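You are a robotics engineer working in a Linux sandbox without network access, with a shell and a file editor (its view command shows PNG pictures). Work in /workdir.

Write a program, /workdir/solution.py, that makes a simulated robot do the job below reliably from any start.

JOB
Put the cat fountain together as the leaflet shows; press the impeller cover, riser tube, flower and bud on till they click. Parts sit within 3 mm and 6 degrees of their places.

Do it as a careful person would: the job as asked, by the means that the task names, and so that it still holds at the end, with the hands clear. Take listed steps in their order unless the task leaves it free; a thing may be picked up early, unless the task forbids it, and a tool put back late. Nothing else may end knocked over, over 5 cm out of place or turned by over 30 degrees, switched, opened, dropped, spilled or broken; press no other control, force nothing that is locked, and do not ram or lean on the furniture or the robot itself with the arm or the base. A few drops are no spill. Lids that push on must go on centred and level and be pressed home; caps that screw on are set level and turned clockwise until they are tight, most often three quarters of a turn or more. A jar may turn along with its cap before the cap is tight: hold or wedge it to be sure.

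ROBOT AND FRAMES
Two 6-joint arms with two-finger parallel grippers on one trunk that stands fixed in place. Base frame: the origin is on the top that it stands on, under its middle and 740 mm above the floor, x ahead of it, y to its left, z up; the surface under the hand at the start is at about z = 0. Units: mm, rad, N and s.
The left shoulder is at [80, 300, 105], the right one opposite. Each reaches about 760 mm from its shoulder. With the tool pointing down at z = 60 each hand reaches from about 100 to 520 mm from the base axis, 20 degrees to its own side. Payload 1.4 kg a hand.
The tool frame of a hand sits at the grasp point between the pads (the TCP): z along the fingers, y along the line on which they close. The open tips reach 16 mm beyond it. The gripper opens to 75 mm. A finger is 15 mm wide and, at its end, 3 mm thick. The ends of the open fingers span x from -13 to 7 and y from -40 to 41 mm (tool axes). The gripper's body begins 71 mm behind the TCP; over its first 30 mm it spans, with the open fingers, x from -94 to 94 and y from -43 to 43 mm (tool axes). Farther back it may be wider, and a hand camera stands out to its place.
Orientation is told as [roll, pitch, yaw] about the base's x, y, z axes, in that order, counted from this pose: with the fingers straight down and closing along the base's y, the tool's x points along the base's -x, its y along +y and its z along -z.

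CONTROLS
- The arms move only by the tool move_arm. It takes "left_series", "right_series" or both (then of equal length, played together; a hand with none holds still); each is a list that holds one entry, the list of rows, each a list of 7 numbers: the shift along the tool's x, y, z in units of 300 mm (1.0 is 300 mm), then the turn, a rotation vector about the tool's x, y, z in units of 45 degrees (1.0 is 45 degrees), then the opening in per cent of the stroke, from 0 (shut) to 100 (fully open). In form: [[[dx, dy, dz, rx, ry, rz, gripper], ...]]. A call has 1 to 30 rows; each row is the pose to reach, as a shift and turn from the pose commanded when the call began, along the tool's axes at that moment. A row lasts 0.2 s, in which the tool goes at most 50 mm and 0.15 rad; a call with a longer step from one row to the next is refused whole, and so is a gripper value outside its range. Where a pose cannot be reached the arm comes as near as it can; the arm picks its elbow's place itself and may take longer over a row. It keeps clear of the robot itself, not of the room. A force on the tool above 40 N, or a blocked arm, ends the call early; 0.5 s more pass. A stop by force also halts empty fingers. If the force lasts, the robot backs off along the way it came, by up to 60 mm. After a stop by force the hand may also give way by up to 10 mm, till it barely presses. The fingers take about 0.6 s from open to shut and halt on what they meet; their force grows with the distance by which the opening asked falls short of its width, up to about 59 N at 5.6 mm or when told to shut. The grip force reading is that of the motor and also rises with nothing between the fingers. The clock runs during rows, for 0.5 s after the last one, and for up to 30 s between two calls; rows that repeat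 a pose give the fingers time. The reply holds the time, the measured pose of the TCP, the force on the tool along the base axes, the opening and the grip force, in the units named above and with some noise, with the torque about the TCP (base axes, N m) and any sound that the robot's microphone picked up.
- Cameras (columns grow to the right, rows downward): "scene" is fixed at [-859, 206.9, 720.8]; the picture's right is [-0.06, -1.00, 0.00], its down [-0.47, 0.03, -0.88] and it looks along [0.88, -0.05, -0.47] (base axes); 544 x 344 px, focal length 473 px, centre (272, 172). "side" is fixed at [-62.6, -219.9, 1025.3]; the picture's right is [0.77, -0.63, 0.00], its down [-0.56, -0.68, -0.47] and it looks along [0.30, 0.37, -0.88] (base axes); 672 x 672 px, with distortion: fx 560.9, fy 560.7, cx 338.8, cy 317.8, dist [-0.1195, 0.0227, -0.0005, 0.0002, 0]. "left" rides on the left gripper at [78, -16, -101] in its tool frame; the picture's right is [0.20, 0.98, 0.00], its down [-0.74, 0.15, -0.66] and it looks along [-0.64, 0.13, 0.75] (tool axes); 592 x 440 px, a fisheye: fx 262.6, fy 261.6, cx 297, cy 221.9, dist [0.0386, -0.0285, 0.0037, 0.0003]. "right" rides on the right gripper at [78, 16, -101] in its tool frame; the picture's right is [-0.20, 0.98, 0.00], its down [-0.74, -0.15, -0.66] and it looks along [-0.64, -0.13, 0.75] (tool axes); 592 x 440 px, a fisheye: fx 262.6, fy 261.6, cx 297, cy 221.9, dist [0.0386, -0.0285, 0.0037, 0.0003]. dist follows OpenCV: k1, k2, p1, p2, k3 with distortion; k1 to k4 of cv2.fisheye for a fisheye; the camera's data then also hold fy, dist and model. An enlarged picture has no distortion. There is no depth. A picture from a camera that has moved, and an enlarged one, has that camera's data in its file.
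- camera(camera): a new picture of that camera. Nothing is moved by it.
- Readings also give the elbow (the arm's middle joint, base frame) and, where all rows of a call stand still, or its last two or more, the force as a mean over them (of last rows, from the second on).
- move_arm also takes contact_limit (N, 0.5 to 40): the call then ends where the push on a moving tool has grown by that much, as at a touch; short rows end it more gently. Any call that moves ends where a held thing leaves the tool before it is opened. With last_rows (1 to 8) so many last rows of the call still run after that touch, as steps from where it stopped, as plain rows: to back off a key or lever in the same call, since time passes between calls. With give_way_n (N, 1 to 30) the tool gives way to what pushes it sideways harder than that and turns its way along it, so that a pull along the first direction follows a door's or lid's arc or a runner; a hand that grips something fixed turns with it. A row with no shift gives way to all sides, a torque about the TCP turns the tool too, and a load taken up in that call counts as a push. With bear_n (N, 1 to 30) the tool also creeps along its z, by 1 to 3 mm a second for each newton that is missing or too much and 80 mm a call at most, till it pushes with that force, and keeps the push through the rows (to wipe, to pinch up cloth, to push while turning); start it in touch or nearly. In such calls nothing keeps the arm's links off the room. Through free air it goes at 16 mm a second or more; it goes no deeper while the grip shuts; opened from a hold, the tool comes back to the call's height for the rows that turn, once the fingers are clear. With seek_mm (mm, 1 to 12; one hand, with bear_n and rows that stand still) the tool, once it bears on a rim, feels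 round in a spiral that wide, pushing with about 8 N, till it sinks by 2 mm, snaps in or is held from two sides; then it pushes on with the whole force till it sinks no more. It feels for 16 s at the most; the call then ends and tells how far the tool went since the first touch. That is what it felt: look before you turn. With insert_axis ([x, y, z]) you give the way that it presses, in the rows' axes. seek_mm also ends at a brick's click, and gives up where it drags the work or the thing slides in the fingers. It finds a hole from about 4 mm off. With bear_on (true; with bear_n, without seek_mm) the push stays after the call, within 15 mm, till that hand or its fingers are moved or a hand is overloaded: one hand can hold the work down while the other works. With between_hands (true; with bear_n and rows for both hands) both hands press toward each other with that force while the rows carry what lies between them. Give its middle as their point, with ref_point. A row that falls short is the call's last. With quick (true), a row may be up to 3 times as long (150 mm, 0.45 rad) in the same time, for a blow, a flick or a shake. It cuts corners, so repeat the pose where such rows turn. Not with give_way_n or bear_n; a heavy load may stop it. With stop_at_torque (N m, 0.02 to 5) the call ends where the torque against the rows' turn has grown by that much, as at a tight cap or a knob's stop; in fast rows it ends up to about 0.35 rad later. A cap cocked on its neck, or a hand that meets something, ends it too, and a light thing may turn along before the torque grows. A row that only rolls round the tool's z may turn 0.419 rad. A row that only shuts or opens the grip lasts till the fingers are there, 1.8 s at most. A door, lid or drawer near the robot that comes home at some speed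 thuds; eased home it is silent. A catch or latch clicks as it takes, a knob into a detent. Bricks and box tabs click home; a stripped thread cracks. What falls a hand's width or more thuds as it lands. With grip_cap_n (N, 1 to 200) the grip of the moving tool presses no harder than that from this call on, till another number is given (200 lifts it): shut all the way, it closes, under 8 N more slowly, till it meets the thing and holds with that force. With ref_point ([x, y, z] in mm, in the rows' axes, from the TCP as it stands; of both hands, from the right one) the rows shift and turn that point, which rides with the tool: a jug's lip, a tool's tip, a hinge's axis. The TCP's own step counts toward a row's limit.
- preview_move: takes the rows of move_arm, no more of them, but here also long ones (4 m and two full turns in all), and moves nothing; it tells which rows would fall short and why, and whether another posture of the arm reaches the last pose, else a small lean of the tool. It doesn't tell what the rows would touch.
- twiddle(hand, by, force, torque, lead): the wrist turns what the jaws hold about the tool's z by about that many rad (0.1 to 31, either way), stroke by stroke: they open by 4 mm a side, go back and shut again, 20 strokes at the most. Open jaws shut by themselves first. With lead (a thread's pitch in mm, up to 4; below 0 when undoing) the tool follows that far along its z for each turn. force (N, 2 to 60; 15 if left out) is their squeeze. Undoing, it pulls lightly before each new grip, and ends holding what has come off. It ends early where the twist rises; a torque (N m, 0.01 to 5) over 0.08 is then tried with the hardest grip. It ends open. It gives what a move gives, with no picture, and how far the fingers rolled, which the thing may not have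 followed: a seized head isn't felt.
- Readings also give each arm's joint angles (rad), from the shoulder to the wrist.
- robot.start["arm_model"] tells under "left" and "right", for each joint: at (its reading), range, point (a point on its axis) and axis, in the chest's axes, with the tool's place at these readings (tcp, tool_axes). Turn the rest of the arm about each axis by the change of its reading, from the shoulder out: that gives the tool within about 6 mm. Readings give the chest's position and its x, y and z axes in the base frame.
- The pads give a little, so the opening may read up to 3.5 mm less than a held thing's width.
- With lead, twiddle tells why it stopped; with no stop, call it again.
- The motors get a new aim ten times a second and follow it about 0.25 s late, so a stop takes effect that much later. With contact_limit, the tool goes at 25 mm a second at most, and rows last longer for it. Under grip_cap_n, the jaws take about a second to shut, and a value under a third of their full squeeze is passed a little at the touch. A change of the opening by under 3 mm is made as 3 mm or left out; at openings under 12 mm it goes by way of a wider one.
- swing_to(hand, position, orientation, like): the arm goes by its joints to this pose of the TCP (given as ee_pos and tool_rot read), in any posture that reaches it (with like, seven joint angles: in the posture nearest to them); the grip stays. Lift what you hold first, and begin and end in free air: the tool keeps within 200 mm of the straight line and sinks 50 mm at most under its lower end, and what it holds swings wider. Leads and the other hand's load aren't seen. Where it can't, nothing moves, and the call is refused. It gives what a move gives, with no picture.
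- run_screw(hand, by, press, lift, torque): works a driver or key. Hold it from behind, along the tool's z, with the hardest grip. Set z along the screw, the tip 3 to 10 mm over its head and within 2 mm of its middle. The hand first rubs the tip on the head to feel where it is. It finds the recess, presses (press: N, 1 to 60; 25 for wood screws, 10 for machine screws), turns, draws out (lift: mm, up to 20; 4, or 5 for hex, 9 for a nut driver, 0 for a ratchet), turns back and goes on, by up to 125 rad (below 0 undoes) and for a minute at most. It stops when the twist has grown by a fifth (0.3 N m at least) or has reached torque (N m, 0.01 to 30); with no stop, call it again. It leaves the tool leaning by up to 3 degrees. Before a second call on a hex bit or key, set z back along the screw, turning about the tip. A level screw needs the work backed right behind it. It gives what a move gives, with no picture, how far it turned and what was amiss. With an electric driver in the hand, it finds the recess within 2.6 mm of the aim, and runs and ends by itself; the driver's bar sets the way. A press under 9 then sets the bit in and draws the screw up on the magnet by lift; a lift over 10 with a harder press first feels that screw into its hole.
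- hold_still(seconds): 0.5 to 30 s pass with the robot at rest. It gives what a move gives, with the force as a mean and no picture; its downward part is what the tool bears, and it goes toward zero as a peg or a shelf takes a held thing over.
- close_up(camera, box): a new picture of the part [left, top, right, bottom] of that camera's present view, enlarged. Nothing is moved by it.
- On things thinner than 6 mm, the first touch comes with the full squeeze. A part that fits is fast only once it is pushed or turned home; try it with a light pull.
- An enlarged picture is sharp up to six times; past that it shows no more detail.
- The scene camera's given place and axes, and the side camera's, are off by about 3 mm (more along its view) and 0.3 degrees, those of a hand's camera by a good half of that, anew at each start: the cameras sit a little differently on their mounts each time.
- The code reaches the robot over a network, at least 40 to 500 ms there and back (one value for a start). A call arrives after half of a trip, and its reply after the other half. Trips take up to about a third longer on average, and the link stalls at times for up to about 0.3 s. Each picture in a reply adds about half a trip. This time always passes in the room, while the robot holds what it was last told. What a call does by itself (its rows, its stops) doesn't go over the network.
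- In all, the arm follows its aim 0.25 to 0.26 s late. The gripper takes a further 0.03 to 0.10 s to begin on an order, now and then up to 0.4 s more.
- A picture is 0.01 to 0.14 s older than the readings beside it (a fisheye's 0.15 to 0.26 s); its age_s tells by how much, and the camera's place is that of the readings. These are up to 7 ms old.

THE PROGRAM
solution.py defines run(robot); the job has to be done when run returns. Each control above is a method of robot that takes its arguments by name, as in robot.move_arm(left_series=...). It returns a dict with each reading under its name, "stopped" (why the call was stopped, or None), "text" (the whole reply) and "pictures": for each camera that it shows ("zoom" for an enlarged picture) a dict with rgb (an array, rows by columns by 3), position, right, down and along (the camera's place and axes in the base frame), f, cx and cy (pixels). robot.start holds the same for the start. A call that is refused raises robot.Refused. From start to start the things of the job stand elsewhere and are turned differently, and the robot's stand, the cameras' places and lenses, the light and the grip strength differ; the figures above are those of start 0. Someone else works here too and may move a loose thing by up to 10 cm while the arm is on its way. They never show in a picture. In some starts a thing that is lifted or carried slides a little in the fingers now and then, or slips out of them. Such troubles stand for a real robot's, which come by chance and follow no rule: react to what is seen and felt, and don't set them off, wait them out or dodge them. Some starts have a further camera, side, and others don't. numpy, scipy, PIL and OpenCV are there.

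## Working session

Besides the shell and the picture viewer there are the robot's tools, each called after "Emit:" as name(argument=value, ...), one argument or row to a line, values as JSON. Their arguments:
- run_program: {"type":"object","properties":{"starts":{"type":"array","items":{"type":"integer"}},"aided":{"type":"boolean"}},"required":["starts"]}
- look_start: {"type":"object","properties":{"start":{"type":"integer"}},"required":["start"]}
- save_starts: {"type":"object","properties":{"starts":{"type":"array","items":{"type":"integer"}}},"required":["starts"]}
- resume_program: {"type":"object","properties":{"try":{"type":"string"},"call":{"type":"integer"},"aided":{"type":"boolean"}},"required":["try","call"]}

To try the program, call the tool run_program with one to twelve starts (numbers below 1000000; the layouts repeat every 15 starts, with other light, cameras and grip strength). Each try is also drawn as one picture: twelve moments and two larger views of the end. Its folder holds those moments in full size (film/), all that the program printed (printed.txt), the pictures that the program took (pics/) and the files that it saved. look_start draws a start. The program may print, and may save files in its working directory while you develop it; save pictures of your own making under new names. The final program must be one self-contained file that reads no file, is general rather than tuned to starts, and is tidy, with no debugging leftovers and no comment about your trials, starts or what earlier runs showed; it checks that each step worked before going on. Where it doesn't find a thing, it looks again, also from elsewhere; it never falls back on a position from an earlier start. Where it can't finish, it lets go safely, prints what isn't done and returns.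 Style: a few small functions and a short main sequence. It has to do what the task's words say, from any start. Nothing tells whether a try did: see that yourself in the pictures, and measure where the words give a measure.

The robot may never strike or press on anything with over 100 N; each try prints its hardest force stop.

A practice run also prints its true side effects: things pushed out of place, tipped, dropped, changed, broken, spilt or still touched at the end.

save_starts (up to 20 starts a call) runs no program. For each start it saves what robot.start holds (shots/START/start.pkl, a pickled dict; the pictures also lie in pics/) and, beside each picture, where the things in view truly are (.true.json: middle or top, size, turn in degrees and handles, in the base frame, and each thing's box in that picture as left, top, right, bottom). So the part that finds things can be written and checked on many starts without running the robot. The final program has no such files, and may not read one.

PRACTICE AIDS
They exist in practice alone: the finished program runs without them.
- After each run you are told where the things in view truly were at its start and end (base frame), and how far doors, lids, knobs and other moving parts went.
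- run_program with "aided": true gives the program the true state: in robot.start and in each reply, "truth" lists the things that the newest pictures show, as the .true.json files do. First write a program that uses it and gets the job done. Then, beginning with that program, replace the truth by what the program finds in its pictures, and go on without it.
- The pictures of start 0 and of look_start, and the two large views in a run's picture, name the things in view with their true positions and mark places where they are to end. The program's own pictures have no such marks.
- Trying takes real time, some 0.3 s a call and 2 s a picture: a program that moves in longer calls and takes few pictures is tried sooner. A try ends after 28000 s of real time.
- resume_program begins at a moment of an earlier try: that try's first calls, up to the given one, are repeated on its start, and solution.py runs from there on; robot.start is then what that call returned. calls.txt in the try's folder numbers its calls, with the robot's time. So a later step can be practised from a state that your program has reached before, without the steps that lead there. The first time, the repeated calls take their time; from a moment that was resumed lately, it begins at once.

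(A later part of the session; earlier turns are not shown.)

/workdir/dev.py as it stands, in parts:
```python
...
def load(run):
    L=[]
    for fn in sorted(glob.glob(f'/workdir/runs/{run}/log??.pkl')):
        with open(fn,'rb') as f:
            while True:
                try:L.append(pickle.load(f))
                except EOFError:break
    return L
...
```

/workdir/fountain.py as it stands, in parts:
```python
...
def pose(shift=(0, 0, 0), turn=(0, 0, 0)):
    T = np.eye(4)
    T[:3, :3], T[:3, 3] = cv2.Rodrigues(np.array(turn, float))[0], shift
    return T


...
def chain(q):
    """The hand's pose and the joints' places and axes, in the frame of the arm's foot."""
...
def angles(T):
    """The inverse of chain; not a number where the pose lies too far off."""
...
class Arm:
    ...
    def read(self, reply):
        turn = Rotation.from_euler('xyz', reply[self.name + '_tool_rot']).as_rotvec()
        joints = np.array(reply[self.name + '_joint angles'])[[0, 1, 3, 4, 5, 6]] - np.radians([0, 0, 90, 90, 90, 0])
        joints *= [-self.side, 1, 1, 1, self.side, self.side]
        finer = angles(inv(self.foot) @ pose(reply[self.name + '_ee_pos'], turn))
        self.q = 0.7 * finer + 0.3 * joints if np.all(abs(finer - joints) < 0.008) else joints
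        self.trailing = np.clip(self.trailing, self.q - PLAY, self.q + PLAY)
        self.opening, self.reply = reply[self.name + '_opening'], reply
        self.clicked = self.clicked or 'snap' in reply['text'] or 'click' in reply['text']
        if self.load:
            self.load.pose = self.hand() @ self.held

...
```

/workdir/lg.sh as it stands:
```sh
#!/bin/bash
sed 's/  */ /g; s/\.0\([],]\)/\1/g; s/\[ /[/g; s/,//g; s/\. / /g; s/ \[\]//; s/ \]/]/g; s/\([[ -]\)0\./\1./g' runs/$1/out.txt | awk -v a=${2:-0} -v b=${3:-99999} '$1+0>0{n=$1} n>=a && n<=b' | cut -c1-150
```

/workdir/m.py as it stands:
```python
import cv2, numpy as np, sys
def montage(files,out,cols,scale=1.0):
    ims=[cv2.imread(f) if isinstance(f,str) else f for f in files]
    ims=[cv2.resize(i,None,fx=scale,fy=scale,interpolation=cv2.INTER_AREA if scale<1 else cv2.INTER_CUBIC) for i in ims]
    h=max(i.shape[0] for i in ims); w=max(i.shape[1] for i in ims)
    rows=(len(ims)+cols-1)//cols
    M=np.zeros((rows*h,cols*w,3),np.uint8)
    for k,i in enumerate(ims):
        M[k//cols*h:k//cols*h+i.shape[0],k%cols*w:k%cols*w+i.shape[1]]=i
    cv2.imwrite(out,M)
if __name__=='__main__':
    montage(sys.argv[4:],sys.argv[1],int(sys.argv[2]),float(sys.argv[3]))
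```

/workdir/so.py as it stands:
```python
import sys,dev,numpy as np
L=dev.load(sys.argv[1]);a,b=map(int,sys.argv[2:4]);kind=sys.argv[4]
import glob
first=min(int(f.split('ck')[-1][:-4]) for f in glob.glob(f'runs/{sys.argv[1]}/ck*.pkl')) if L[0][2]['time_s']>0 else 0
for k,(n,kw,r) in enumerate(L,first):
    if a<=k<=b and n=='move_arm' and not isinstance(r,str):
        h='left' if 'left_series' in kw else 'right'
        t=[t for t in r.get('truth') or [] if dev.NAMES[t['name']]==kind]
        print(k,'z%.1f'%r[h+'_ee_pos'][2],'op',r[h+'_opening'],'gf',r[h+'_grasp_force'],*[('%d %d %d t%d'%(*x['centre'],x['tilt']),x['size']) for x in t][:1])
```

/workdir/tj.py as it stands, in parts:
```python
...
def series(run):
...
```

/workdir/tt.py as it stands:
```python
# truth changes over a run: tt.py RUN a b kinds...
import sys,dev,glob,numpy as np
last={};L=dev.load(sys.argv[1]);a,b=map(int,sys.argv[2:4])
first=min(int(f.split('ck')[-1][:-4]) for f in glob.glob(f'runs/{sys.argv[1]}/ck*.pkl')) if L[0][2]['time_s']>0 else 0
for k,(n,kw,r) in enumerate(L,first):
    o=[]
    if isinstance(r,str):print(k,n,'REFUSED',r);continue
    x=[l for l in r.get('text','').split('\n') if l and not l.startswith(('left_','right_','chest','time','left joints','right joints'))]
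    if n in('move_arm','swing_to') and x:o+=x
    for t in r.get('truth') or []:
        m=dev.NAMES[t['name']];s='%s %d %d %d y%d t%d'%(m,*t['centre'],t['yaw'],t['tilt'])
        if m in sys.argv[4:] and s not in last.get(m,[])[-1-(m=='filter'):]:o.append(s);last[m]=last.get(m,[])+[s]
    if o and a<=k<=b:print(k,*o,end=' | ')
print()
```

```bash
cd /workdir && ./lg.sh 029_start63 156 300; python so.py 029_start63 160 190 sleeve; cat dev.py
```

```text
156 == sleeve left .0 False
160 fit sleeve .9 moved [-1.5 -1.9 1.9 .3 .2 -0] err [.2 1.3 .4] true [343 558 12] 0
162 fit sleeve .9 moved [.3 1.1 -.6 .4 .2 -.1] err [.5 2.4 -.2] true [343 558 12] 0
168 at [.5 -.8 .8]
169 gripped 37.7
175 fit sleeve .61 moved [-.1 -3.1 1.2 0 .4 -0] err [-.4 -1.6 2] true [189 144 113] 1
175 fit sleeve .65 moved [-.3 -3.3 1.4 -0 1.2 0] err [-.5 -1.7 2.2] true [189 144 113] 1
175 held [-3.1 -1 1.4 1.2 .3 -0]
176 fit cover .64 moved [.8 -0 -.6 0 -0 .4] err [-.2 -.5 1.9] true [194 144 49] 0
179 fit sleeve .64 moved [0 -.1 0 -.2 .2 -0] err [-.4 -.9 1.5] true [194 143 75] 2
179 fit sleeve .65 moved [-0 -.1 -0 -.4 .5 .1] err [-.3 -.9 1.5] true [194 143 75] 2
179 held [.1 -.2 -0 .4 .5 .1]
180 fit cover .69 moved [-0 -.3 -.1 .1 .1 -.5] err [-.3 -.8 1.8] true [194 144 49] 0
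186 over [-0 -.1 1.3] .42
189 fit sleeve .29 moved [1.5 2.2 3.4 -.2 1.1 -0] err [2.3 3.1 -8.4] true [194 139 64] 24
189 off [-0 0 0 -0 -0 -.]
192 gripped 44.9
TROUBLE the sleeve did not sit in its place
221 fit sleeve .23 moved [.1 -3.6 -3 2.4 -.6 .3] err [-2.1 5 11.6] true [406 110 32] 2
221 fit sleeve .59 moved [-.1 -3.1 -10.2 -.7 2.2 3.1] err [-1.6 3.9 4.4] true [406 110 32] 2
221 held [-2.7 -1.2 -10.3 2 1.3 3]
223 sink [-.6 -.2 4.5] [-2.7 .9 3.8]
226 == sleeve left .0 False
230 fit sleeve .91 moved [.5 3.2 .3 .2 -0 .1] err [-.6 .3 .1] true [410 105 12] 0
232 fit sleeve .9 moved [.6 .6 -.3 .3 -.1 0] err [-.7 -.5 -.2] true [410 105 12] 0
235 at [.2 -.2 -.1]
236 gripped 40.0
241 fit sleeve .86 moved [0 -1.2 1.1 .1 .2 -0] err [-.1 -1.2 1.7] true [193 144 113] 0
241 held [-1 -.7 1.1 .2 -0 -0]
242 fit cover .74 moved [1.4 -1 .5 0 -0 .4] err [-.3 -1.1 2.3] true [195 143 49] 0
245 fit sleeve .84 moved [-0 -.2 -0 -.1 .1 -0] err [.5 -.4 1.1] true [194 142 75] 0
245 held [-.1 -.1 -0 0 .1 -0]
246 fit cover .7 moved [.6 .6 -.3 0 0 -.2] err [.5 -.7 2] true [195 143 49] 0
251 over [.2 -.1 1.1] .39
254 fit sleeve .9 moved [-.1 0 -1.5 .1 .1 -0] err [.5 -.6 .9] true [195 143 50] 0
254 off [-.1 0 -1.5 .1 0 -0]
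255 == tube right 18.0 False
260 fit tube .89 moved [-1.9 1.6 1.7 -.2 -.1 0] err [-.1 .9 .7] true [411 -107 53] 0
262 fit tube .77 moved [.9 1 -.6 -.1 -.1 0] err [.8 1.9 .2] true [411 -107 53] 0
265 at [-.2 -.8 -.7]
266 gripped 16.6
271 fit tube .95 moved [-.3 -.1 .4 -.3 .5 -.1] err [-.3 1.5 .4] true [233 141 134] 1
271 held [.3 .1 .3 0 .6 -.1]
272 fit pump .77 moved [-.5 .3 0 -.1 -0 -.1] err [-.4 -0 1.7] true [210 143 30] 0
275 fit tube .92 moved [.1 .1 0 -.2 .1 .3] err [-.7 2.4 .6] true [233 140 99] 0
275 held [.3 .1 -.1 -.1 .2 .3]
276 fit pump .73 moved [-.1 .5 .3 -.1 0 -0] err [-.5 .4 2] true [210 143 30] 0
286 dip 0 0 0 [-.2 .4 2.9] .44 [-.1 -1.1 2.3]
287 dip 0 0 5 [-1.3 -3.1 -1.5] 1.12 [.5 -.9 1.2]
288 sink [-.2 -2.5 -2.2] [3.9 8.2 7.3]
289 dip 0 0 9 [.3 .1 -4.6] .08 [-2.9 -8.7 -2.8]
290 sink [.2 .4 -7.9] [2.6 6.5 3.3]
291 sink [.4 .6 -.7] [2.4 5.8 3.9]
292 sink [.2 .5 -1] [2.9 8.8 7.7]
293 press 14 [-1.9 .6 -3.6 .3 .2 -0] [-1.6 -7.4 10.6]
294 press 21 [-3.1 .7 -6.3 .2 -.1 -.2] [.4 2.9 22.1] ['heard: snap']
297 fit tube .89 moved [-.2 -.6 0 0 -.5 -0] err [.3 2.4 -.6] true [231 142 85] 0
297 off [1.7 .3 -2.5 .1 -.5 -.1]
298 == deck left 6.0 False
161 z32.7 op 65.3 gf 0.1 ('343 558 12 t0', [47.0, 47.0, 24.0])
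163 z33.2 op 65.3 gf 0.1 ('343 558 12 t0', [47.0, 47.0, 24.0])
164 z30.0 op 65.3 gf 0.0 ('343 558 12 t0', [47.0, 47.0, 24.0])
165 z28.1 op 65.3 gf 0.1 ('343 558 12 t0', [47.0, 47.0, 24.0])
166 z28.0 op 65.3 gf 0.0 ('343 558 12 t0', [47.0, 47.0, 24.0])
167 z27.3 op 65.3 gf 0.0 ('343 558 12 t0', [47.0, 47.0, 24.0])
168 z26.9 op 65.3 gf 0.1 ('343 558 12 t0', [47.0, 47.0, 24.0])
169 z27.0 op 37.7 gf 11.1 ('344 557 12 t0', [47.0, 47.0, 24.0])
170 z52.0 op 36.1 gf 3.5 ('344 556 36 t0', [47.0, 47.0, 24.0])
171 z159.4 op 36.1 gf 3.0 ('191 144 145 t1', [47.0, 47.0, 24.0])
172 z159.5 op 36.1 gf 3.5 ('191 144 145 t1', [47.0, 47.0, 24.0])
174 z127.8 op 36.1 gf 3.7 ('189 144 113 t1', [47.0, 47.0, 24.0])
177 z102.7 op 36.1 gf 3.0 ('193 143 88 t1', [47.0, 47.0, 24.0])
178 z89.1 op 36.1 gf 3.5 ('194 144 75 t1', [47.0, 47.0, 24.0])
181 z89.3 op 36.1 gf 3.1 ('194 143 75 t2', [47.0, 47.0, 24.0])
182 z87.4 op 36.1 gf 3.5 ('194 145 73 t2', [47.0, 47.0, 24.0])
183 z87.2 op 36.1 gf 3.4 ('195 144 73 t3', [47.0, 47.0, 24.0])
184 z87.3 op 36.1 gf 3.2 ('194 144 73 t2', [47.0, 47.0, 24.0])
185 z87.2 op 36.1 gf 3.1 ('194 144 73 t2', [47.0, 47.0, 24.0])
186 z87.2 op 36.1 gf 3.1 ('194 144 73 t2', [47.0, 47.0, 24.0])
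187 z87.2 op 36.1 gf 3.3 ('194 144 73 t2', [47.0, 47.0, 24.0])
188 z87.2 op 65.3 gf 0.0 ('194 139 64 t24', [47.0, 47.0, 24.0])
190 z87.2 op 75.0 gf 0.1 ('194 139 64 t25', [47.0, 47.0, 24.0])
"""Development helpers: logging proxy and replay."""
import os,pickle,cv2,time,numpy as np,glob
np.set_printoptions(precision=2,suppress=True,linewidth=170)
cv2.setNumThreads(1)
def pack(r):
    r=dict(r);r['pictures']={k:{**p,'rgb':cv2.imencode('.jpg',np.ascontiguousarray(p['rgb'][...,::-1]),[cv2.IMWRITE_JPEG_QUALITY,96,cv2.IMWRITE_JPEG_SAMPLING_FACTOR,cv2.IMWRITE_JPEG_SAMPLING_FACTOR_444])[1]} for k,p in (r.get('pictures') or {}).items()};return r
def unpack(r):
    r=dict(r);r['pictures']={k:{**p,'rgb':cv2.imdecode(p['rgb'],1)[...,::-1].copy()} for k,p in r['pictures'].items()};return r
class Logged:
    def __init__(s,robot):
        s.robot=robot;s.start=robot.start;s.Refused=robot.Refused;s.n=0;s.truth={};s.keep('start',{},robot.start)
    def keep(s,name,kw,r):
        with open('log%02d.pkl'%(s.n//200),'ab') as f: pickle.dump((name,kw,pack(r) if isinstance(r,dict) else r),f)
        if isinstance(r,dict) and r.get('truth') and r.get('pictures'):
            for n in {t['name'] for t in r['truth']}:
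                new=[t for t in r['truth'] if t['name']==n];old=s.truth.get(n,[])
                s.truth[n]=new+sorted(old,key=lambda o:np.linalg.norm(np.subtract(o['centre'],new[0]['centre'])))[len(new):]
    def __getattr__(s,name):
        def call(**kw):
            s.n+=1
            try: r=getattr(s.robot,name)(**kw)
            except s.Refused as e: s.keep(name,kw,str(e));raise
            s.keep(name,kw,r);return r
        return call
def load(run):
    L=[]
    for fn in sorted(glob.glob(f'/workdir/runs/{run}/log??.pkl')):
        with open(fn,'rb') as f:
            while True:
                try:L.append(pickle.load(f))
                except EOFError:break
    return L
class End(BaseException):pass
class Replay:
    class Refused(Exception):pass
    def __init__(s,run): s.L=load(run);s.start=unpack(s.L[0][2]);s.n=0
    def __getattr__(s,name):
        def call(**kw):
            s.n+=1
            if s.n>=len(s.L) or s.L[s.n][0]!=name: raise End(f'{s.n} {name}')
            if isinstance(s.L[s.n][2],str): raise s.Refused(s.L[s.n][2])
            return unpack(s.L[s.n][2])
        return call
NAMES={'fountain basin':'basin','fountain pump':'pump','pump impeller':'impeller','impeller cover':'cover','sponge sleeve':'sleeve','riser tube':'tube','filter deck':'deck','carbon filter':'filter','drinking dish':'dish','flower spout':'flower','flower bud':'bud','drying stand':'stand','leaflet':'leaflet'}
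def truths(L):
    out=[]
    for _,_,r in L:
        for t in (r.get('truth') or []) if isinstance(r,dict) and r.get('pictures') else []:
            n=NAMES.get(t['name'],t['name']);out=[o for o in out if o[0]!=n or n=='filter' and np.linalg.norm(np.subtract(o[1]['centre'],t['centre']))>30]+[(n,t)]
    return out
def rebuild(run,upto=None):
    """arms and all views of a logged run, without running the program"""
    import fountain as F
    R=Replay(run);A={n:F.Arm(R,n) for n in('left','right')};V=[]
    for k,(n,kw,r) in enumerate(R.L[:upto]):
        if k==0 or isinstance(r,str):continue
        if n=='swing_to': a=A[kw['hand']];a.aim=F.angles(F.inv(a.foot)@F.pose(kw['position'],F.Rotation.from_euler('xyz',kw['orientation']).as_rotvec()));a.read(r)
        elif n=='move_arm':
            a=A['left' if 'left_series' in kw else 'right'];v=np.array(kw[a.name+'_series'][0][-1][:6])*[-300,300,-300,-np.pi/4,np.pi/4,-np.pi/4];a.aim=F.angles(F.chain(a.aim)[0]@F.pose(v[:3],v[3:]));a.read(r)
            if r['stopped'] or not np.isfinite(a.aim).all():a.aim=a.q
        elif n in('camera','close_up') and kw['camera'] in A:
            V.append(F.View(A[kw['camera']],list(unpack(r)['pictures'].values())[0]));V[-1].n=k;V[-1].truth=r.get('truth')
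    return R,list(A.values()),V
def tpose(t,z=None):
    import fountain as F
    return F.place(*t['centre'][:2],t['centre'][2]-t['size'][2]/2 if z is None else z,np.radians(t['yaw']))
def overlay(v,parts,scale=1,only=None,gamma=1):
    import fountain as F
    im=cv2.resize((255*(v.rgb[...,::-1]/255.)**gamma).astype(np.uint8),None,fx=scale,fy=scale,interpolation=cv2.INTER_CUBIC if scale>=1 else cv2.INTER_AREA)
    for p in only or parts:
        for u in (v.project(F.apply(p.pose,F.edges_in(v,p,parts)[0]))+.5)*scale-.5: cv2.circle(im,tuple(np.int32(u*16)),14,(0,0,255),-1,cv2.LINE_AA,4)
    return im
```

```bash
cd /workdir && ./lg.sh 029_start67 185 400 | grep -v found; ./lg.sh 029_start61 178 215;  python so.py 029_start61 184 200 sleeve
```

```text
185 == sleeve left 6.0 [336 -36.]
190 fit sleeve .91 moved [.2 -.6 .4 -.3 -.3 -0] err [-.7 -1.1 -0] true [319 238 12] 0
192 fit sleeve .89 moved [.4 -.5 0 -.3 -.3 -0] err [-.4 -1.6 -0] true [319 238 12] 0
195 at [.3 .6 -.3]
196 gripped 37.8
201 fit sleeve .66 moved [-.2 -.1 .5 .8 -.5 -1.1] err [-4.5 -2.3 1.3] true [340 -32 33] 1
201 held [-.2 -.5 .5 .8 -.3 -1.2]
203 sink [-3.8 1.6 .5] [6.2 -7 5.1]
204 sink [-4.2 1.8 -.1] [-3.6 3.8 3]
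207 == sleeve right 6.0 False
211 check deck .15 1
212 fit deck .14 moved [5.6 -8.3 0 0 -.1 1.3] err [-23.1 -50.5 1.2] true [208 89 11] 0
TROUBLE the deck is not where it was
257 == sleeve right 6.0 False
261 fit sleeve .93 moved [-.3 -2.8 2.6 -.1 -.1 -.1] err [-4 -5.1 2.4] true [336 -32 12] 0
263 fit sleeve .91 moved [-.2 -.1 -.4 -.1 -.1 0] err [-4.2 -5.3 2] true [336 -32 12] 0
265 at [.2 -.4 .6]
266 gripped 40.0
271 fit sleeve .81 moved [-.6 1.5 .7 .1 -.1 -.1] err [-4.2 -4 4.2] true [295 -234 113] 0
271 held [.3 1.6 .6 0 -.1 -.1]
272 fit cover .73 moved [.2 -.5 .4 0 -.1 -.2] err [-3.8 -4.9 4.6] true [295 -235 49] 0
275 fit sleeve .83 moved [0 -.1 .1 0 -0 -0] err [-4.1 -4.5 3.1] true [296 -236 77] 0
275 held [0 -.1 .1 0 -0 -.1]
276 fit cover .76 moved [-.1 .2 -.8 0 0 .4] err [-4 -4.7 3.8] true [295 -235 49] 0
280 over [.5 -.2 .7] .34
283 fit sleeve .21 moved [-2.3 -3.9 -.8 .4 -1.8 0] err [-10.2 -.3 -9.6] true [298 -243 63] 35
283 off [0 0 0 0 -0 .]
286 gripped 51.5
TROUBLE the sleeve did not sit in its place
311 check stand .33 3
315 fit sleeve .15 moved [-0 3.4 .9 .7 -1.4 .1] err [-5.4 -3 4.4] true [268 -79 40] 34
315 fit sleeve .14 moved [3.1 4.1 -1.8 3.1 -3.8 -.8] err [-3.1 -1.6 1.7] true [268 -79 40] 34
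315 held [-0 0 0 0 -0 .]
317 sink [.1 -.1 12.8] [-1.8 -2.5 7.2]
320 == sleeve right .0 False
324 fit sleeve .92 moved [-6.8 7.5 3.2 0 -0 0] err [-5 -4.7 3] true [260 -75 12] 0
326 fit sleeve .9 moved [-.1 -.1 .1 0 -.1 -0] err [-5.1 -4.7 3] true [260 -75 12] 0
328 at [.9 -.5 .3]
329 gripped 40.6
334 fit sleeve .78 moved [-.8 1.2 .3 -.1 -0 -0] err [-3.8 -4.6 3.7] true [295 -233 112] 0
334 held [-.1 1.4 .3 -.1 .1 -0]
335 fit cover .75 moved [-0 1.7 1.3 0 -.1 -.6] err [-4.2 -5 5.1] true [295 -233 49] 0
338 fit sleeve .77 moved [-.4 -.1 -.5 -.1 .2 .1] err [-4.8 -3.8 4.9] true [295 -234 74] 0
338 held [-.3 .1 -.5 0 .2 .1]
339 fit cover .78 moved [.2 .4 .1 -0 -.1 .1] err [-4 -4.6 5.2] true [295 -233 49] 0
342 over [.2 -.2 .6] .35
345 fit sleeve .2 moved [3.6 -.5 2.9 -.1 -.6 0] err [-3.6 -.6 -5.5] true [298 -238 64] 25
345 off [0 0 0 -0 -0 .]
348 gripped 51.8
TROUBLE the sleeve did not sit in its place
377 fit sleeve .21 moved [1.8 .7 .7 1.5 -2.5 0] err [-2.8 -5.4 2.7] true [266 -78 42] 22
377 fit sleeve .23 moved [1.2 -0 1.4 2.3 .7 1.5] err [-2.3 -6.2 3.5] true [266 -78 42] 22
377 held [-0 -0 -0 0 0 -.]
TROUBLE in recover stopped in row 7 (right hand): the held thing left the tool; the commanded pose is now the measured one
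END 3
178 == sleeve left 18.0 False
182 fit sleeve .89 moved [.8 .7 -.7 -.1 -0 -.1] err [.1 -1.4 -.1] true [565 337 12] 0
184 fit sleeve .83 moved [-.3 -.3 0 -.2 0 -0] err [-.2 -1.6 -.1] true [565 337 12] 0
191 at [-.4 -.4 -.3]
192 gripped 40.5
197 fit sleeve .82 moved [-.2 .3 -.8 .3 -0 -.5] err [.3 -.5 .5] true [342 267 113] 1
197 held [-.5 .2 -.7 .1 0 -.5]
198 fit cover .75 moved [.4 .3 .4 -0 -.2 0] err [-.9 -1 .9] true [344 265 49] 0
201 fit sleeve .81 moved [-.1 .1 .2 0 0 -.1] err [-.8 -.2 -.5] true [344 265 76] 0
201 held [-0 .1 .2 0 0 -.1]
202 fit cover .95 moved [-.3 -.6 -.3 0 -0 -.7] err [-1.4 -.5 .6] true [344 265 49] 0
211 over [-0 -.3 .4] .38
214 fit sleeve .3 moved [1.9 -2 3.1 .8 -.7 -0] err [4.5 .9 -9.9] true [339 261 64] 24
214 off [-0 0 0 -0 -0 .]
185 z20.7 op 65.3 gf 0.1 ('565 337 12 t0', [47.0, 47.0, 24.0])
186 z21.1 op 65.3 gf 0.0 ('565 337 12 t0', [47.0, 47.0, 24.0])
187 z21.1 op 65.3 gf 0.0 ('565 337 12 t0', [47.0, 47.0, 24.0])
188 z25.2 op 65.3 gf 0.0 ('565 337 12 t0', [47.0, 47.0, 24.0])
189 z25.1 op 65.3 gf 0.0 ('565 337 12 t0', [47.0, 47.0, 24.0])
190 z25.2 op 65.3 gf 0.2 ('565 337 12 t0', [47.0, 47.0, 24.0])
191 z26.2 op 65.3 gf 0.1 ('565 337 12 t0', [47.0, 47.0, 24.0])
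192 z26.2 op 40.5 gf 2.5 ('565 336 12 t0', [47.0, 47.0, 24.0])
193 z56.6 op 37.3 gf 3.5 ('564 336 43 t0', [47.0, 47.0, 24.0])
194 z156.8 op 37.3 gf 3.6 ('344 267 142 t1', [47.0, 47.0, 24.0])
196 z127.8 op 37.3 gf 3.6 ('342 267 113 t1', [47.0, 47.0, 24.0])
199 z101.6 op 37.3 gf 3.6 ('343 265 88 t0', [47.0, 47.0, 24.0])
200 z89.5 op 37.3 gf 3.6 ('343 265 76 t0', [47.0, 47.0, 24.0])
```

```bash
cd /workdir && ls runs | tr '\n' ' '; cat > sl.py <<'E'
# sleeve releases over the cover: offset in hand axes before and after
import sys,dev,glob,numpy as np,os
from fountain import *
for d in sorted(glob.glob('runs/'+sys.argv[1]+'*')):
    L=dev.load(os.path.basename(d));prev=None;cov=None
    for k,(n,kw,r) in enumerate(L):
        if isinstance(r,str):continue
        T={dev.NAMES[t['name']]:t for t in r.get('truth') or []}
        if 'cover' in T:cov=T['cover']
        if n!='move_arm' or 'sleeve' not in T or not cov:continue
        h='left' if 'left_series' in kw else 'right';s=T['sleeve'];R=Rotation.from_euler('xyz',r[h+'_tool_rot']).as_matrix()
        e=np.subtract(s['centre'],cov['centre']);now=(k,r[h+'_opening'],(e*[1,1,0]@R)[:2].round(1),e[2],s['tilt'],r[h+'_ee_pos'][2])
        if prev and now[1]>prev[1]+3 and norm(e[:2])<25 and norm(prev[2])<8 and norm((np.array(r[h+'_ee_pos'])-s['centre'])[:2])<25 and prev[1]>25 and prev[1]<48:print(d[5:],*prev,'->',*now[1:5])
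        prev=now
E
python sl.py 02
```

```text
002_start0 003_start1 004_start0 005_start7 006_start21 006_start4 006_start6 007_start0 007_start6 007_start7 008_start7 009_start30 010_start30 011_start31 011_start32 011_start33 011_start34 011_start35 011_start36 011_start37 011_start38 011_start39 011_start40 011_start43 011_start44 012_start41 013_start42 014_start35 014_start41 015_start35 016_start35 017_start35 017_start36 017_start41 018_start35 018_start36 018_start41 018_start42 019_start36 020_start34 020_start35 020_start41 021_start34 021_start35 021_start41 022_start35 023_start35 024_start35 025_start35 026_start35 027_start35 028_start46 028_start47 028_start48 028_start49 028_start51 028_start52 029_start45 029_start53 029_start55 029_start57 029_start59 029_start61 029_start63 029_start67 024_start35 34 40.2 [-0.9 -0.1] 22.0 0 65.2 -> 65.1 [-1.1 -5.2] 16.0 23
028_start46 287 40.6 [-0.5 -2.8] 21.0 4 64.2 -> 64.6 [ 1.2 -8.9] 14.0 35
028_start47 209 43.4 [-0.2  1. ] 21.0 3 59.6 -> 46.5 [-1.1  0.8] 18.0 4
028_start47 210 46.5 [-1.1  0.8] 18.0 4 57.1 -> 65.5 [ 0.2 -1. ] 1.0 0
028_start47 444 47.0 [ 1.1 -0.8] 1.0 0 93.1 -> 66.9 [ 1.1 -0.8] 1.0 0
028_start49 282 39.8 [-0.3  2.2] 21.0 4 59.0 -> 64.9 [-0.5  5.8] 15.0 25
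028_start51 411 39.3 [ 0.1 -3.2] 21.0 4 58.1 -> 46.2 [-0.2 -2.2] 21.0 4
028_start51 412 46.2 [-0.2 -2.2] 21.0 4 58.3 -> 65.3 [-0.4  0.9] 1.0 0
028_start52 367 36.1 [-0.9  2.7] 22.0 4 59.3 -> 65.2 [-2.3  8.9] 15.0 38
029_start61 212 37.3 [-0.8 -0.5] 24.0 0 86.4 -> 65.1 [-2.5 -5.2] 16.0 24
029_start63 187 36.1 [0. 0.] 24.0 2 87.2 -> 65.3 [ 0.2 -5. ] 15.0 24
029_start63 252 36.7 [1. 0.] 24.0 0 86.5 -> 64.6 [0. 0.] 1.0 0
029_start67 281 36.5 [ 0.5 -1.3] 23.0 0 84.4 -> 64.6 [-0.2 -8.5] 15.0 33
029_start67 343 37.1 [ 0.9 -0.4] 25.0 0 85.4 -> 65.0 [ 0.9 -5.8] 15.0 24
```

```bash
cd /workdir && python m.py v/a.png 3 0.55 runs/029_start63/f179_sleeve.jpg runs/029_start63/f180_cover.jpg runs/029_start63/f189_sleeve.jpg runs/029_start67/f275_sleeve.jpg runs/029_start67/f276_cover.jpg runs/029_start67/f283_sleeve.jpg
```

```text
(no output)
```

View /workdir/v/a.png

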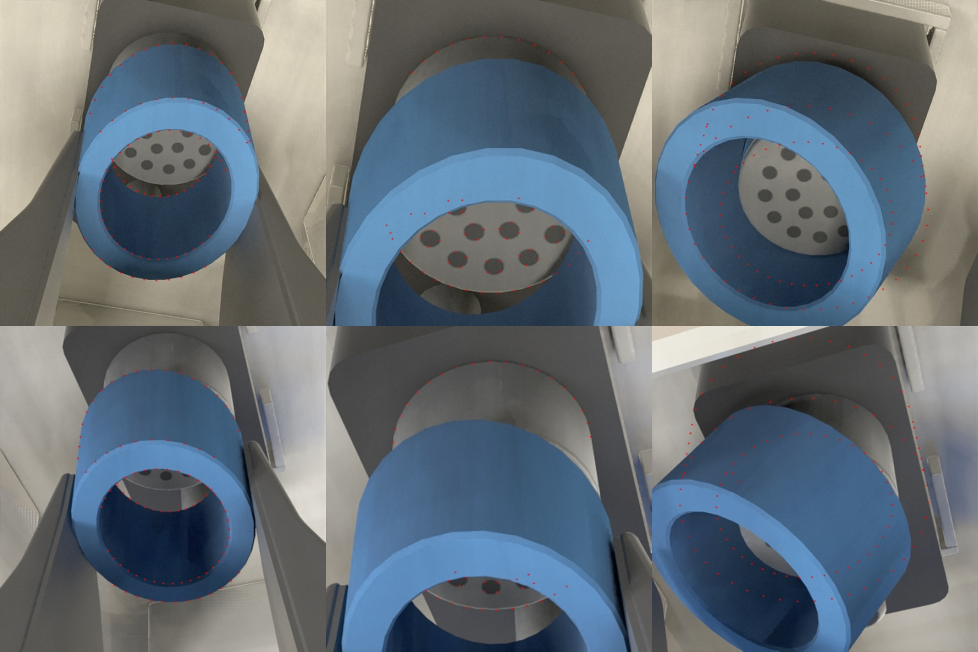

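```bash
cd /workdir && ./lg.sh 029_start63 298 330 | head -14; echo; ./lg.sh 029_start55 213 260; echo; ./lg.sh 029_start57 46 56;  ./lg.sh 029_start57 139 200; python tt.py 029_start57 130 200 cover; python tt.py 029_start67 185 215 deck sleeve; tail -5 runs/029_start67/printed.txt
```

```text
298 == deck left 6.0 False
304 fit deck .87 moved [-2.4 0 2 .1 -.3 -.2] err [-0 -.9 1.1] true [300 386 11] 0
306 fit deck .82 moved [1 -.9 -.1 -.1 -.4 .3] err [.7 .2 1] true [300 386 11] 0
308 at [.1 .9 -.1]
309 gripped 30.9
313 check basin .44 1
313 check dish .41 1
314 fit dish .41 moved [-1 1.3 -.6 -0 -0 .2] err [-1.5 -1.1 .4] true [256 -113 13] 0
TROUBLE the dish is not where it was

213 == pump left 32.0 False
217 fit pump .76 moved [-2.7 -1.3 2.7 -.1 -.1 -.4] err [1.7 -1.1 .1] true [587 516 22] 0
219 fit pump .68 moved [-1.1 .1 -.4 -.2 .1 0] err [.7 -1.4 -.4] true [587 516 22] 0
227 at [.4 .1 -.4]
228 gripped 41.8
234 fit pump .66 moved [0 .9 -.7 .2 .1 -.1] err [-.7 .4 .7] true [375 140 74] 1
234 held [-.3 .8 -.6 .1 .1 -.2]
235 fit basin .69 moved [-.9 .9 -1 -.1 .1 -.3] err [-1.9 .3 -.9] true [394 152 48] 0
238 fit pump .06 moved [-0 0 .1 -.4 0 .5] err [-2 .2 .6] true [376 141 39] 1
238 fit pump .07 moved [.8 2.3 .1 6.7 -1.2 -10.8] err [-1.6 -.1 .4] true [376 141 39] 1
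238 held [0 -0 0 0 0 .]
239 fit basin .41 moved [-.2 -.1 0 -0 -0 .1] err [-2 -0 -.8] true [394 152 48] 0
243 dip 0 0 0 [-.5 .4 -2.8] .48 [-1.5 1 .2]
244 sink [-.5 .8 -7.3] [.4 .3 5.5]
245 sink [-.4 .6 .4] [-.6 -.9 9.1]
248 fit pump 0 moved [0 0 0 0 0 .] err [-1.2 .4 .6] true [376 140 30] 0
248 off [.1 .6 1.4 -.3 .2 .2]
249 gripped 41.8
TROUBLE the pump did not sit in its place
END 0

46 found basin [245.7 77.4 -.7 0 -0 -1.4]
46 found dish [245.1 -156.6 11.8 .4]
46 found deck [229.6 348.2 10.1 .2]
46 found tube [384.7 -178.1 53.8 .6]
46 found stand [395.3 -148.1 12.5 .1]
46 found pump [402.8 139.8 22.6 .2]
46 found filter [423.2 -440.8 7.6 .2]
46 found filter [505.9 -228.1 9.5 .1]
46 found flower [432.9 318.6 16.1 .2]
46 found sleeve [501.9 410 12.3 0]
46 found cover [459.7 523.8 9.9 .4]
46 found bud [137.8 -364.7 9.6 0]
46 found impeller [410.3 -300.3 15.5 .2]
46 found leaflet [603.8 38.7 2.3 89.6]
46 == pump left 18.0 [408 180.]
50 fit pump .76 moved [1.2 -.8 -.3 0 .2 -.2] err [-.7 1.3 .3] true [402 139 22] 0
52 fit pump .03 moved [.1 -.1 -.3 0 -0 -0] err [-.7 1.4 -.1] true [402 139 22] 0
55 at [.5 .2 -.4]
56 gripped 41.8
139 == cover left .0 False
145 fit cover .04 moved [1.6 -12.6 .6 0 -0 59.3] err [24.4 -61.7 -.5] true [437 573 11] 0
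TROUBLE the cover is not where it was
190 found cover [440.1 575.6 8.9 179.7]
TROUBLE there is no way to stand the cover up
TROUBLE there is no way to stand the cover up
TROUBLE there is no way to stand the cover up
END 2
144 cover 437 573 11 y170 t0 | 
196 sleeve 319 238 12 y59 t0 | 197 sleeve 319 238 39 y60 t0 | 198 sleeve 342 -35 149 y75 t7 | 200 sleeve 340 -32 33 y75 t1 | 202 sleeve 336 -32 12 y75 t0 | 203 sleeve 336 -32 12 y76 t0 | 207 deck 208 87 11 y153 t0 | 208 deck 208 89 11 y153 t0 | 
```

```bash
cd /workdir && ./lg.sh 029_start45 46 105 | grep -v found; python tt.py 029_start45 46 70 flower; ./lg.sh 029_start53 46 105 | grep -v found; python tt.py 029_start53 46 70 sleeve; ./lg.sh 029_start55 46 213 | grep -v found; python tt.py 029_start55 46 213 flower; ls runs/029_start45/f05* runs/029_start53/f05* runs/029_start63/f3[01]*
```

```text
46 == drag flower left 56.0 [-117.4 33.5 -0]
50 fit flower .66 moved [-.8 -2.2 -.9 .2 -.3 -.2] err [0 -2.7 -2.1] true [763 460 15] 0
52 fit flower .6 moved [-.4 1 .3 .4 -.2 .2] err [-.1 -1.7 -1.7] true [763 460 15] 0
53 drag from [-.6 2.5 6.1]
56 dragged .0 [-.6 -1.9 -11.2]
59 fit flower .06 moved [-26.5 -2.6 -1.6 0 -.1 -12.2] err [-153.6 38 -3.3] true [773 459 15] 0
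TROUBLE the flower is not where it was
105 == drag flower left 56.0 [-126.7 36.6 -0]
53 flower 767 460 15 y-173 t0 | 54 flower 772 459 15 y-173 t0 | 55 flower 773 459 15 y-173 t0 | 
46 == drag sleeve left 60.0 [-96.9 -107.7 -0]
51 fit sleeve .82 moved [-2.8 -.2 -1.8 0 -.4 .2] err [.3 .9 1] true [757 545 12] 0
53 fit sleeve .78 moved [-.4 .3 -.4 -.1 -.4 0] err [-.1 1.2 .6] true [757 545 12] 0
54 drag from [.9 -1.6 5.4]
57 dragged .0 [-1.6 4 -11.7]
60 fit sleeve .12 moved [-11.8 -8.1 -0 0 -0 -.1] err [-75.8 -94.6 -11.4] true [724 525 24] 90
TROUBLE the sleeve is not where it was
56 sleeve 724 525 24 y-46 t90 | 
46 == drag flower left 60.0 [-155.7 -32.4 -0]
50 fit flower .65 moved [1.6 -1.3 -3.7 .2 -.2 -.8] err [1.5 -2.4 -4] true [818 459 15] 0
52 fit flower .63 moved [-.2 -0 .1 .4 -.1 .2] err [1.3 -2.5 -3.9] true [818 459 15] 0
53 drag from [1.3 -2.4 8.8]
56 dragged .0 [-1.6 .8 -8.9]
59 fit flower .11 moved [-14.7 12.6 .2 0 0 -8.8] err [-180.8 -29 -3.8] true [829 465 15] 0
TROUBLE the flower is not where it was
105 == drag flower left 63.0 [-167.1 -35.8 -0]
109 fit flower .64 moved [2.6 -1.8 -4.7 .3 -.2 -.7] err [2 -2.5 -4.2] true [829 465 15] 0
111 fit flower .64 moved [-.1 .5 0 .4 -0 .2] err [2 -2 -4.2] true [829 465 15] 0
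112 drag from [1.8 -2.6 9.8]
TROUBLE stopped in row 2 (left hand): the held thing left the tool; the commanded pose is now the measured one
160 == drag flower left 63.0 [-169.3 -35.8 -0]
162 check flower .35 1
163 fit flower .78 moved [12.4 6.1 1.1 -.1 -0 .3] err [3.5 -2.1 -3] true [840 471 15] 0
165 fit flower .64 moved [-1.4 -0 -1.2 .3 -.2 -0] err [2 -2.1 -4.2] true [840 471 15] 0
167 fit flower .63 moved [1.7 -0 2 .4 -.2 .2] err [3.8 -2.3 -2.2] true [840 471 15] 0
TROUBLE the left arm does not reach
213 == pump left 32.0 False
53 flower 820 460 15 y115 t0 | 54 flower 829 465 15 y111 t0 | 112 flower 831 466 15 y109 t0 | 113 stopped in row 2 (left hand): the held thing left the tool; the commanded pose is now the measured one flower 840 471 15 y111 t0 | 
runs/029_start45/f050_flower.jpg
runs/029_start45/f052_flower.jpg
runs/029_start45/f059_flower.jpg
runs/029_start53/f051_sleeve.jpg
runs/029_start53/f053_sleeve.jpg
runs/029_start63/f304_deck.jpg
runs/029_start63/f306_deck.jpg
runs/029_start63/f314_dish.jpg
```

```bash
cd /workdir && python m.py v/a.png 4 0.5 runs/029_start45/f050_flower.jpg runs/029_start45/f052_flower.jpg runs/029_start53/f053_sleeve.jpg runs/029_start63/f314_dish.jpg runs/029_start57/f052_pump.jpg runs/029_start55/f238_pump.jpg runs/029_start55/f239_basin.jpg runs/029_start55/f248_pump.jpg; python tj.py 029_start45 50 58; cat tj.py
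```

```text
50 close 0 dq [ 0.7 -0.5 -1.3  4.8  1.2  0.4]
51 move_ 18 dq [-26.9  87.9 -95.2   6.5  25.3  21.1] aim-q [ -4.  34. -35.  21.   7.   7.] tau/K [  17.  -14.  -40. -221.  136.   49.]
52 close 0 dq [ 0.1 -1.1  1.3  2.1  1.5 -0.1]
53 move_ 15 dq [ -14.7  153.2 -294.4  137.2    3.2    4.7] aim-q [ -5.  26. -15.   9.   5.  10.] tau/K [  20.  -12.  -28. -194.  126.   42.]
54 move_ 2 dq [ 0.   0.1 -0.3  0.3 -0.   3.7] aim-q [ -5.  26. -15.   9.   5.   7.] tau/K [  4.   5.  -7. -73.  55.  16.]
55 move_ 30 dq [ 140.8 -390.1  815.2 -359.6 -110.4  -90.5] aim-q [  7. -30.   4.  -6. -15. -17.] tau/K [ -10.   -9.   22.  102. -115.  -32.]
56 move_ 3 dq [ 11.5 -16.2  27.5  -7.5 -10.6 -11.4] aim-q [  6. -32.  11. -11. -14. -14.] tau/K [ -7.  -8.  17.  81. -92. -22.]
57 move_ 2 dq [ -1.8   0.4  -3.8 -31.3 -12.7   5.4] aim-q [  8. -32.  15.  21.  -1. -20.] tau/K [ 1.  4.  5. 26. -3.  0.]
58 move_ 12 dq [ 45.7 -99.8 157.4 -23.3 -22.1 -39.7] aim-q [  3. -31.  14.  18.  -9. -11.] tau/K [  -6.  -11.   19.   91. -101.   -9.]
import sys,dev,numpy as np,fountain as F
def series(run):
    R=dev.Replay(run);st=R.start
    if not st['pictures'].get('left'):
        import pickle;st['pictures']=pickle.load(open('shots/0/start.pkl','rb'))['pictures']
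    A={n:F.Arm(R,n) for n in('left','right')}
    for k,(n,kw,r) in enumerate(R.L):
        if k==0 or isinstance(r,str):continue
        tau=None;rows=0
        if n=='swing_to': a=A[kw['hand']];q0=a.q;a.aim=F.angles(F.inv(a.foot)@F.pose(kw['position'],F.Rotation.from_euler('xyz',kw['orientation']).as_rotvec()));a.read(r)
        elif n=='move_arm':
            a=A['left' if 'left_series' in kw else 'right'];q0=a.q;rows=len(kw[a.name+'_series'][0]);v=np.array(kw[a.name+'_series'][0][-1][:6])*[-300,300,-300,-np.pi/4,np.pi/4,-np.pi/4];a.aim=F.angles(F.chain(a.aim)[0]@F.pose(v[:3],v[3:]));a.read(r)
        elif n in('camera','close_up') and kw['camera'] in A:
            a=A[kw['camera']];q0=a.q;p=list(r['pictures'].values())[0];a.q=F.angles(F.inv(a.foot)@F.camera_pose(p)@F.inv(a.told_mount))
            if not abs(a.q-q0).max()<.1:a.q=q0
        else: continue
        if a.name+'_torque' in r:
            T,P,X=F.chain(a.q);f=np.array(r.get(a.name+'_mean force',r[a.name+'_ft_force']));tau=-(np.cross(X,T[:3,3]-P[:-1])@f/1000+X@r[a.name+'_torque'])
        yield k,n,a,rows,a.q-q0,a.aim-a.q,tau,r
if __name__=='__main__':
    np.set_printoptions(precision=1)
    for k,n,a,rows,dq,e,tau,r in series(sys.argv[1]):
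        if int(sys.argv[2])<=k<=int(sys.argv[3]):print(k,n[:5],rows,'dq',dq*1e3,*(('aim-q',(e*1e3).round(),'tau/K',(tau/[80,80,80,10,10,10]*1e3).round()) if tau is not None else ()))
```

View /workdir/v/a.png

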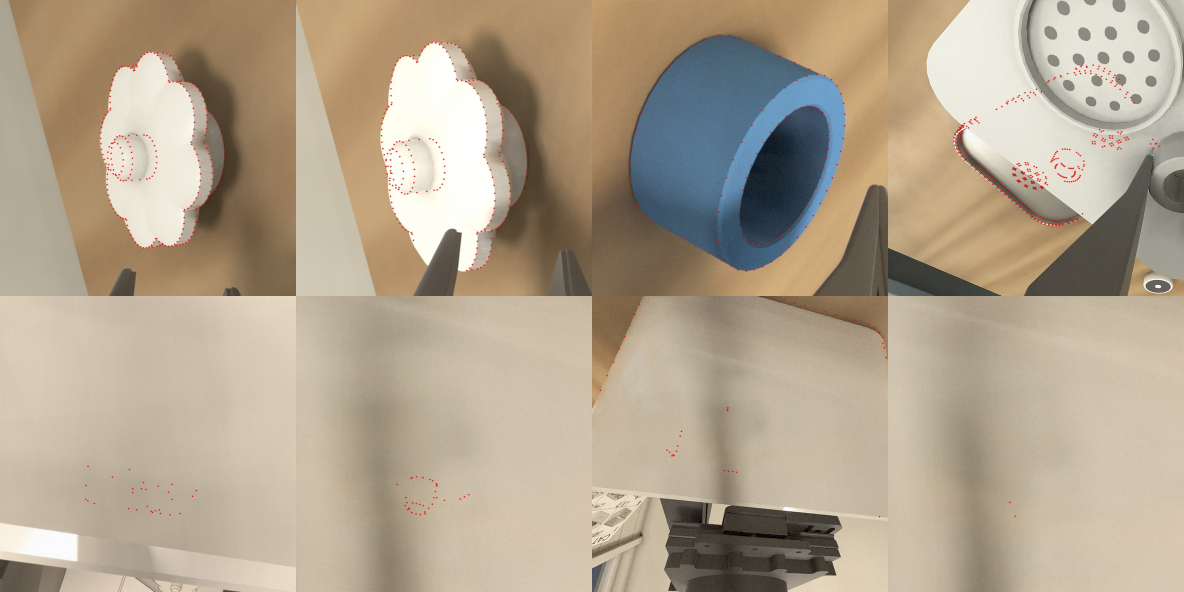

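```bash
cd /workdir
cat > fr.py <<'E'
import sys,dev,glob,os,pickle,numpy as np,fountain as F,tj
D=[]
for d in sorted(glob.glob('runs/02[89]*')):
    run=os.path.basename(d);L=dev.load(run)
    for k,n,a,rows,dq,e,tau,r in tj.series(run):
        if n!='move_arm' or rows<6 or r['stopped'] or a.opening<0:continue
        S=np.array(L[k][1][a.name+'_series'][0])[:,:6]*[-300,300,-300,-np.pi/4,np.pi/4,-np.pi/4]
        if abs(S[-1]-S[-2]).max()>1e-9:continue
        T0=F.chain(a.aim)[0]@F.inv(F.pose(S[-1,:3],S[-1,3:]))
        i=max(i for i in range(len(S)) if abs(S[i]-S[-1]).max()>1e-9) if abs(S-S[-1]).max()>1e-9 else None
        if i is None or i<3:continue
        q1,q2=(F.angles(T0@F.pose(S[j,:3],S[j,3:])) for j in (i,i-2))
        _,P,X=F.chain(a.q);lev=np.cross((P[1:]+P[:-1])/2-P[:-1,None],X[:,None])[...,2];g=np.triu(lev)@F.MASSES*9.81e-3
        D.append((run+a.name,a.aim-q1,q1-q2,e,g,dq,rows))
pickle.dump(D,open('fr.pkl','wb'))
E
OMP_NUM_THREADS=1 python fr.py; cat > fr2.py <<'E'
import pickle,numpy as np
np.set_printoptions(precision=1,suppress=True,linewidth=170)
D=pickle.load(open('fr.pkl','rb'));R=np.array([d[0] for d in D]);s1,s2,e,g,dq=(np.array([d[i] for d in D]) for i in range(1,6));rows=np.array([d[6] for d in D])
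for j in range(6):
    ok=(abs(s1[:,j])>.002)&(s1[:,j]*s2[:,j]>0)&(abs(dq[:,j])>.03)&(rows>8)
    print('joint',j+1,ok.sum())
    ed=np.quantile(g[ok,j],[0,.1,.3,.5,.7,.85,.95,1]) if j in(1,2,3) else np.quantile(g[ok,1],[0,.5,.9,1]);G=g[:,j if j in(1,2,3) else 1]
    for a,b in zip(ed,ed[1:]):
        m=ok&(G>=a)&(G<=b);o='  g %.2f'%G[m].mean()
        for sg in(-1,1):
            for slow in (1,0):
                x=e[m&(s1[:,j]*sg>0)&((abs(s1[:,j])<.02)==slow),j]*1e3
                o+='  %s%s %5.1f±%4.1f(%3d)'%('-+'[sg>0],'fs'[slow],np.median(x) if len(x) else 0,1.48*np.median(abs(x-np.median(x))) if len(x) else 0,len(x))
        print(o)
E
python fr2.py
```

```text
joint 1 1193
  g 1.56  -s  -6.7± 3.2( 90)  -f  -6.2± 5.1(205)  +s   4.9± 3.0( 87)  +f   7.0± 4.8(215)
  g 3.71  -s  -7.3± 2.4( 59)  -f  -5.6± 4.1(187)  +s   6.7± 2.2( 57)  +f   5.2± 4.8(174)
  g 7.70  -s  -5.5± 2.7( 23)  -f  -1.3± 4.9( 38)  +s   5.8± 3.5( 14)  +f   2.5± 4.2( 45)
joint 2 1114
  g 0.93  -s  -5.9± 0.5(  5)  -f  -9.0± 3.8(105)  +s  17.3± 4.8(  2)  +f   0.0± 0.0(  0)
  g 1.11  -s -11.6± 1.4(  8)  -f  -8.8± 4.2(124)  +s   7.9± 3.9( 90)  +f   0.0± 0.0(  0)
  g 2.19  -s -11.9± 3.0(180)  -f -11.5± 0.0(  1)  +s  11.8± 2.9( 42)  +f   0.0± 0.0(  0)
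  g 3.20  -s -17.3± 6.7(  6)  -f -14.1± 4.3( 68)  +s   7.4± 2.7( 51)  +f  11.3± 5.7( 98)
  g 5.21  -s -20.7± 1.4(  4)  -f -20.3± 1.8( 22)  +s  11.9± 4.1( 43)  +f  20.0±12.6( 98)
  g 7.62  -s -29.0± 3.8( 19)  -f   0.0± 0.0(  0)  +s  19.8± 1.5( 11)  +f  11.0±11.4( 81)
  g 10.19  -s -30.8± 7.7(  2)  -f -24.9± 3.2(  3)  +s  28.9± 3.1( 20)  +f  22.8± 7.5( 31)
joint 3 1366
  g 3.27  -s   0.0± 0.0(  0)  -f -15.1±10.3(137)  +s   0.0± 0.0(  0)  +f   0.0± 0.0(  0)
  g 3.68  -s -17.0± 5.4( 12)  -f -23.9±12.0(138)  +s  15.0± 4.5( 87)  +f  13.5± 4.5( 36)
  g 3.83  -s -16.5± 4.0(101)  -f -20.8±13.9( 52)  +s  13.3± 3.4( 62)  +f  10.5± 4.3( 58)
  g 3.96  -s   0.0± 0.0(  0)  -f -21.6± 7.2( 10)  +s  12.3± 3.5(180)  +f  16.1± 5.0( 83)
  g 4.02  -s   0.0± 0.0(  0)  -f -14.8±13.3(  6)  +s  16.5± 4.8( 62)  +f  11.7± 5.2(137)
  g 4.09  -s   0.0± 0.0(  0)  -f -19.1± 4.5(  3)  +s  11.3± 5.9( 31)  +f  12.2± 9.1(102)
  g 4.51  -s -26.1± 6.3( 12)  -f -23.2±12.6( 26)  +s  16.9± 2.5(  9)  +f  12.6± 6.1( 22)
joint 4 1130
  g -0.02  -s  -9.1± 2.8( 29)  -f -10.8± 3.5( 47)  +s  10.2± 3.6( 34)  +f  16.9± 5.4(  3)
  g 0.16  -s -11.9± 4.0(103)  -f -13.2± 6.2( 51)  +s   8.7± 5.8( 69)  +f  14.8± 0.7(  3)
  g 0.28  -s -19.0± 3.2(  2)  -f -15.7± 1.3(  4)  +s  10.1± 4.0(214)  +f  11.1± 3.8(  6)
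  g 0.35  -s -13.5± 4.1( 95)  -f -14.0± 4.8( 94)  +s  13.8± 2.4( 33)  +f  13.6± 3.5(  4)
  g 0.50  -s -17.1± 4.4(  9)  -f -17.6± 5.1(101)  +s  16.0± 5.4( 13)  +f  15.0± 4.6( 46)
  g 0.65  -s   0.0± 0.0(  0)  -f  10.3± 0.0(  1)  +s  14.6±16.3( 74)  +f  17.6± 2.9( 38)
  g 0.80  -s -11.7± 1.3(  7)  -f -18.4± 7.5( 27)  +s  18.5±10.0( 21)  +f  23.7± 4.3(  2)
joint 5 1002
  g 1.51  -s -10.5± 3.8( 98)  -f -13.9± 3.5(151)  +s  11.1± 3.2( 95)  +f  14.1± 3.8(157)
  g 3.69  -s -11.0± 1.2( 11)  -f -15.0± 3.1(192)  +s   9.9± 1.6( 12)  +f  15.2± 4.0(185)
  g 7.65  -s -10.8± 3.1( 18)  -f -12.3± 3.5( 30)  +s  10.3± 2.2( 28)  +f  12.3± 2.3( 25)
joint 6 980
  g 1.43  -s -10.0± 4.8( 15)  -f -11.9± 4.4(236)  +s -12.4± 1.1(  2)  +f  12.0± 4.4(237)
  g 3.93  -s  -9.4± 4.0( 83)  -f -10.6± 3.8(112)  +s   9.3± 4.3( 85)  +f  10.1± 4.1(112)
  g 7.80  -s  -8.7± 3.5( 35)  -f -11.3± 2.8( 23)  +s  11.5± 3.5( 24)  +f  11.8± 2.1( 16)
```

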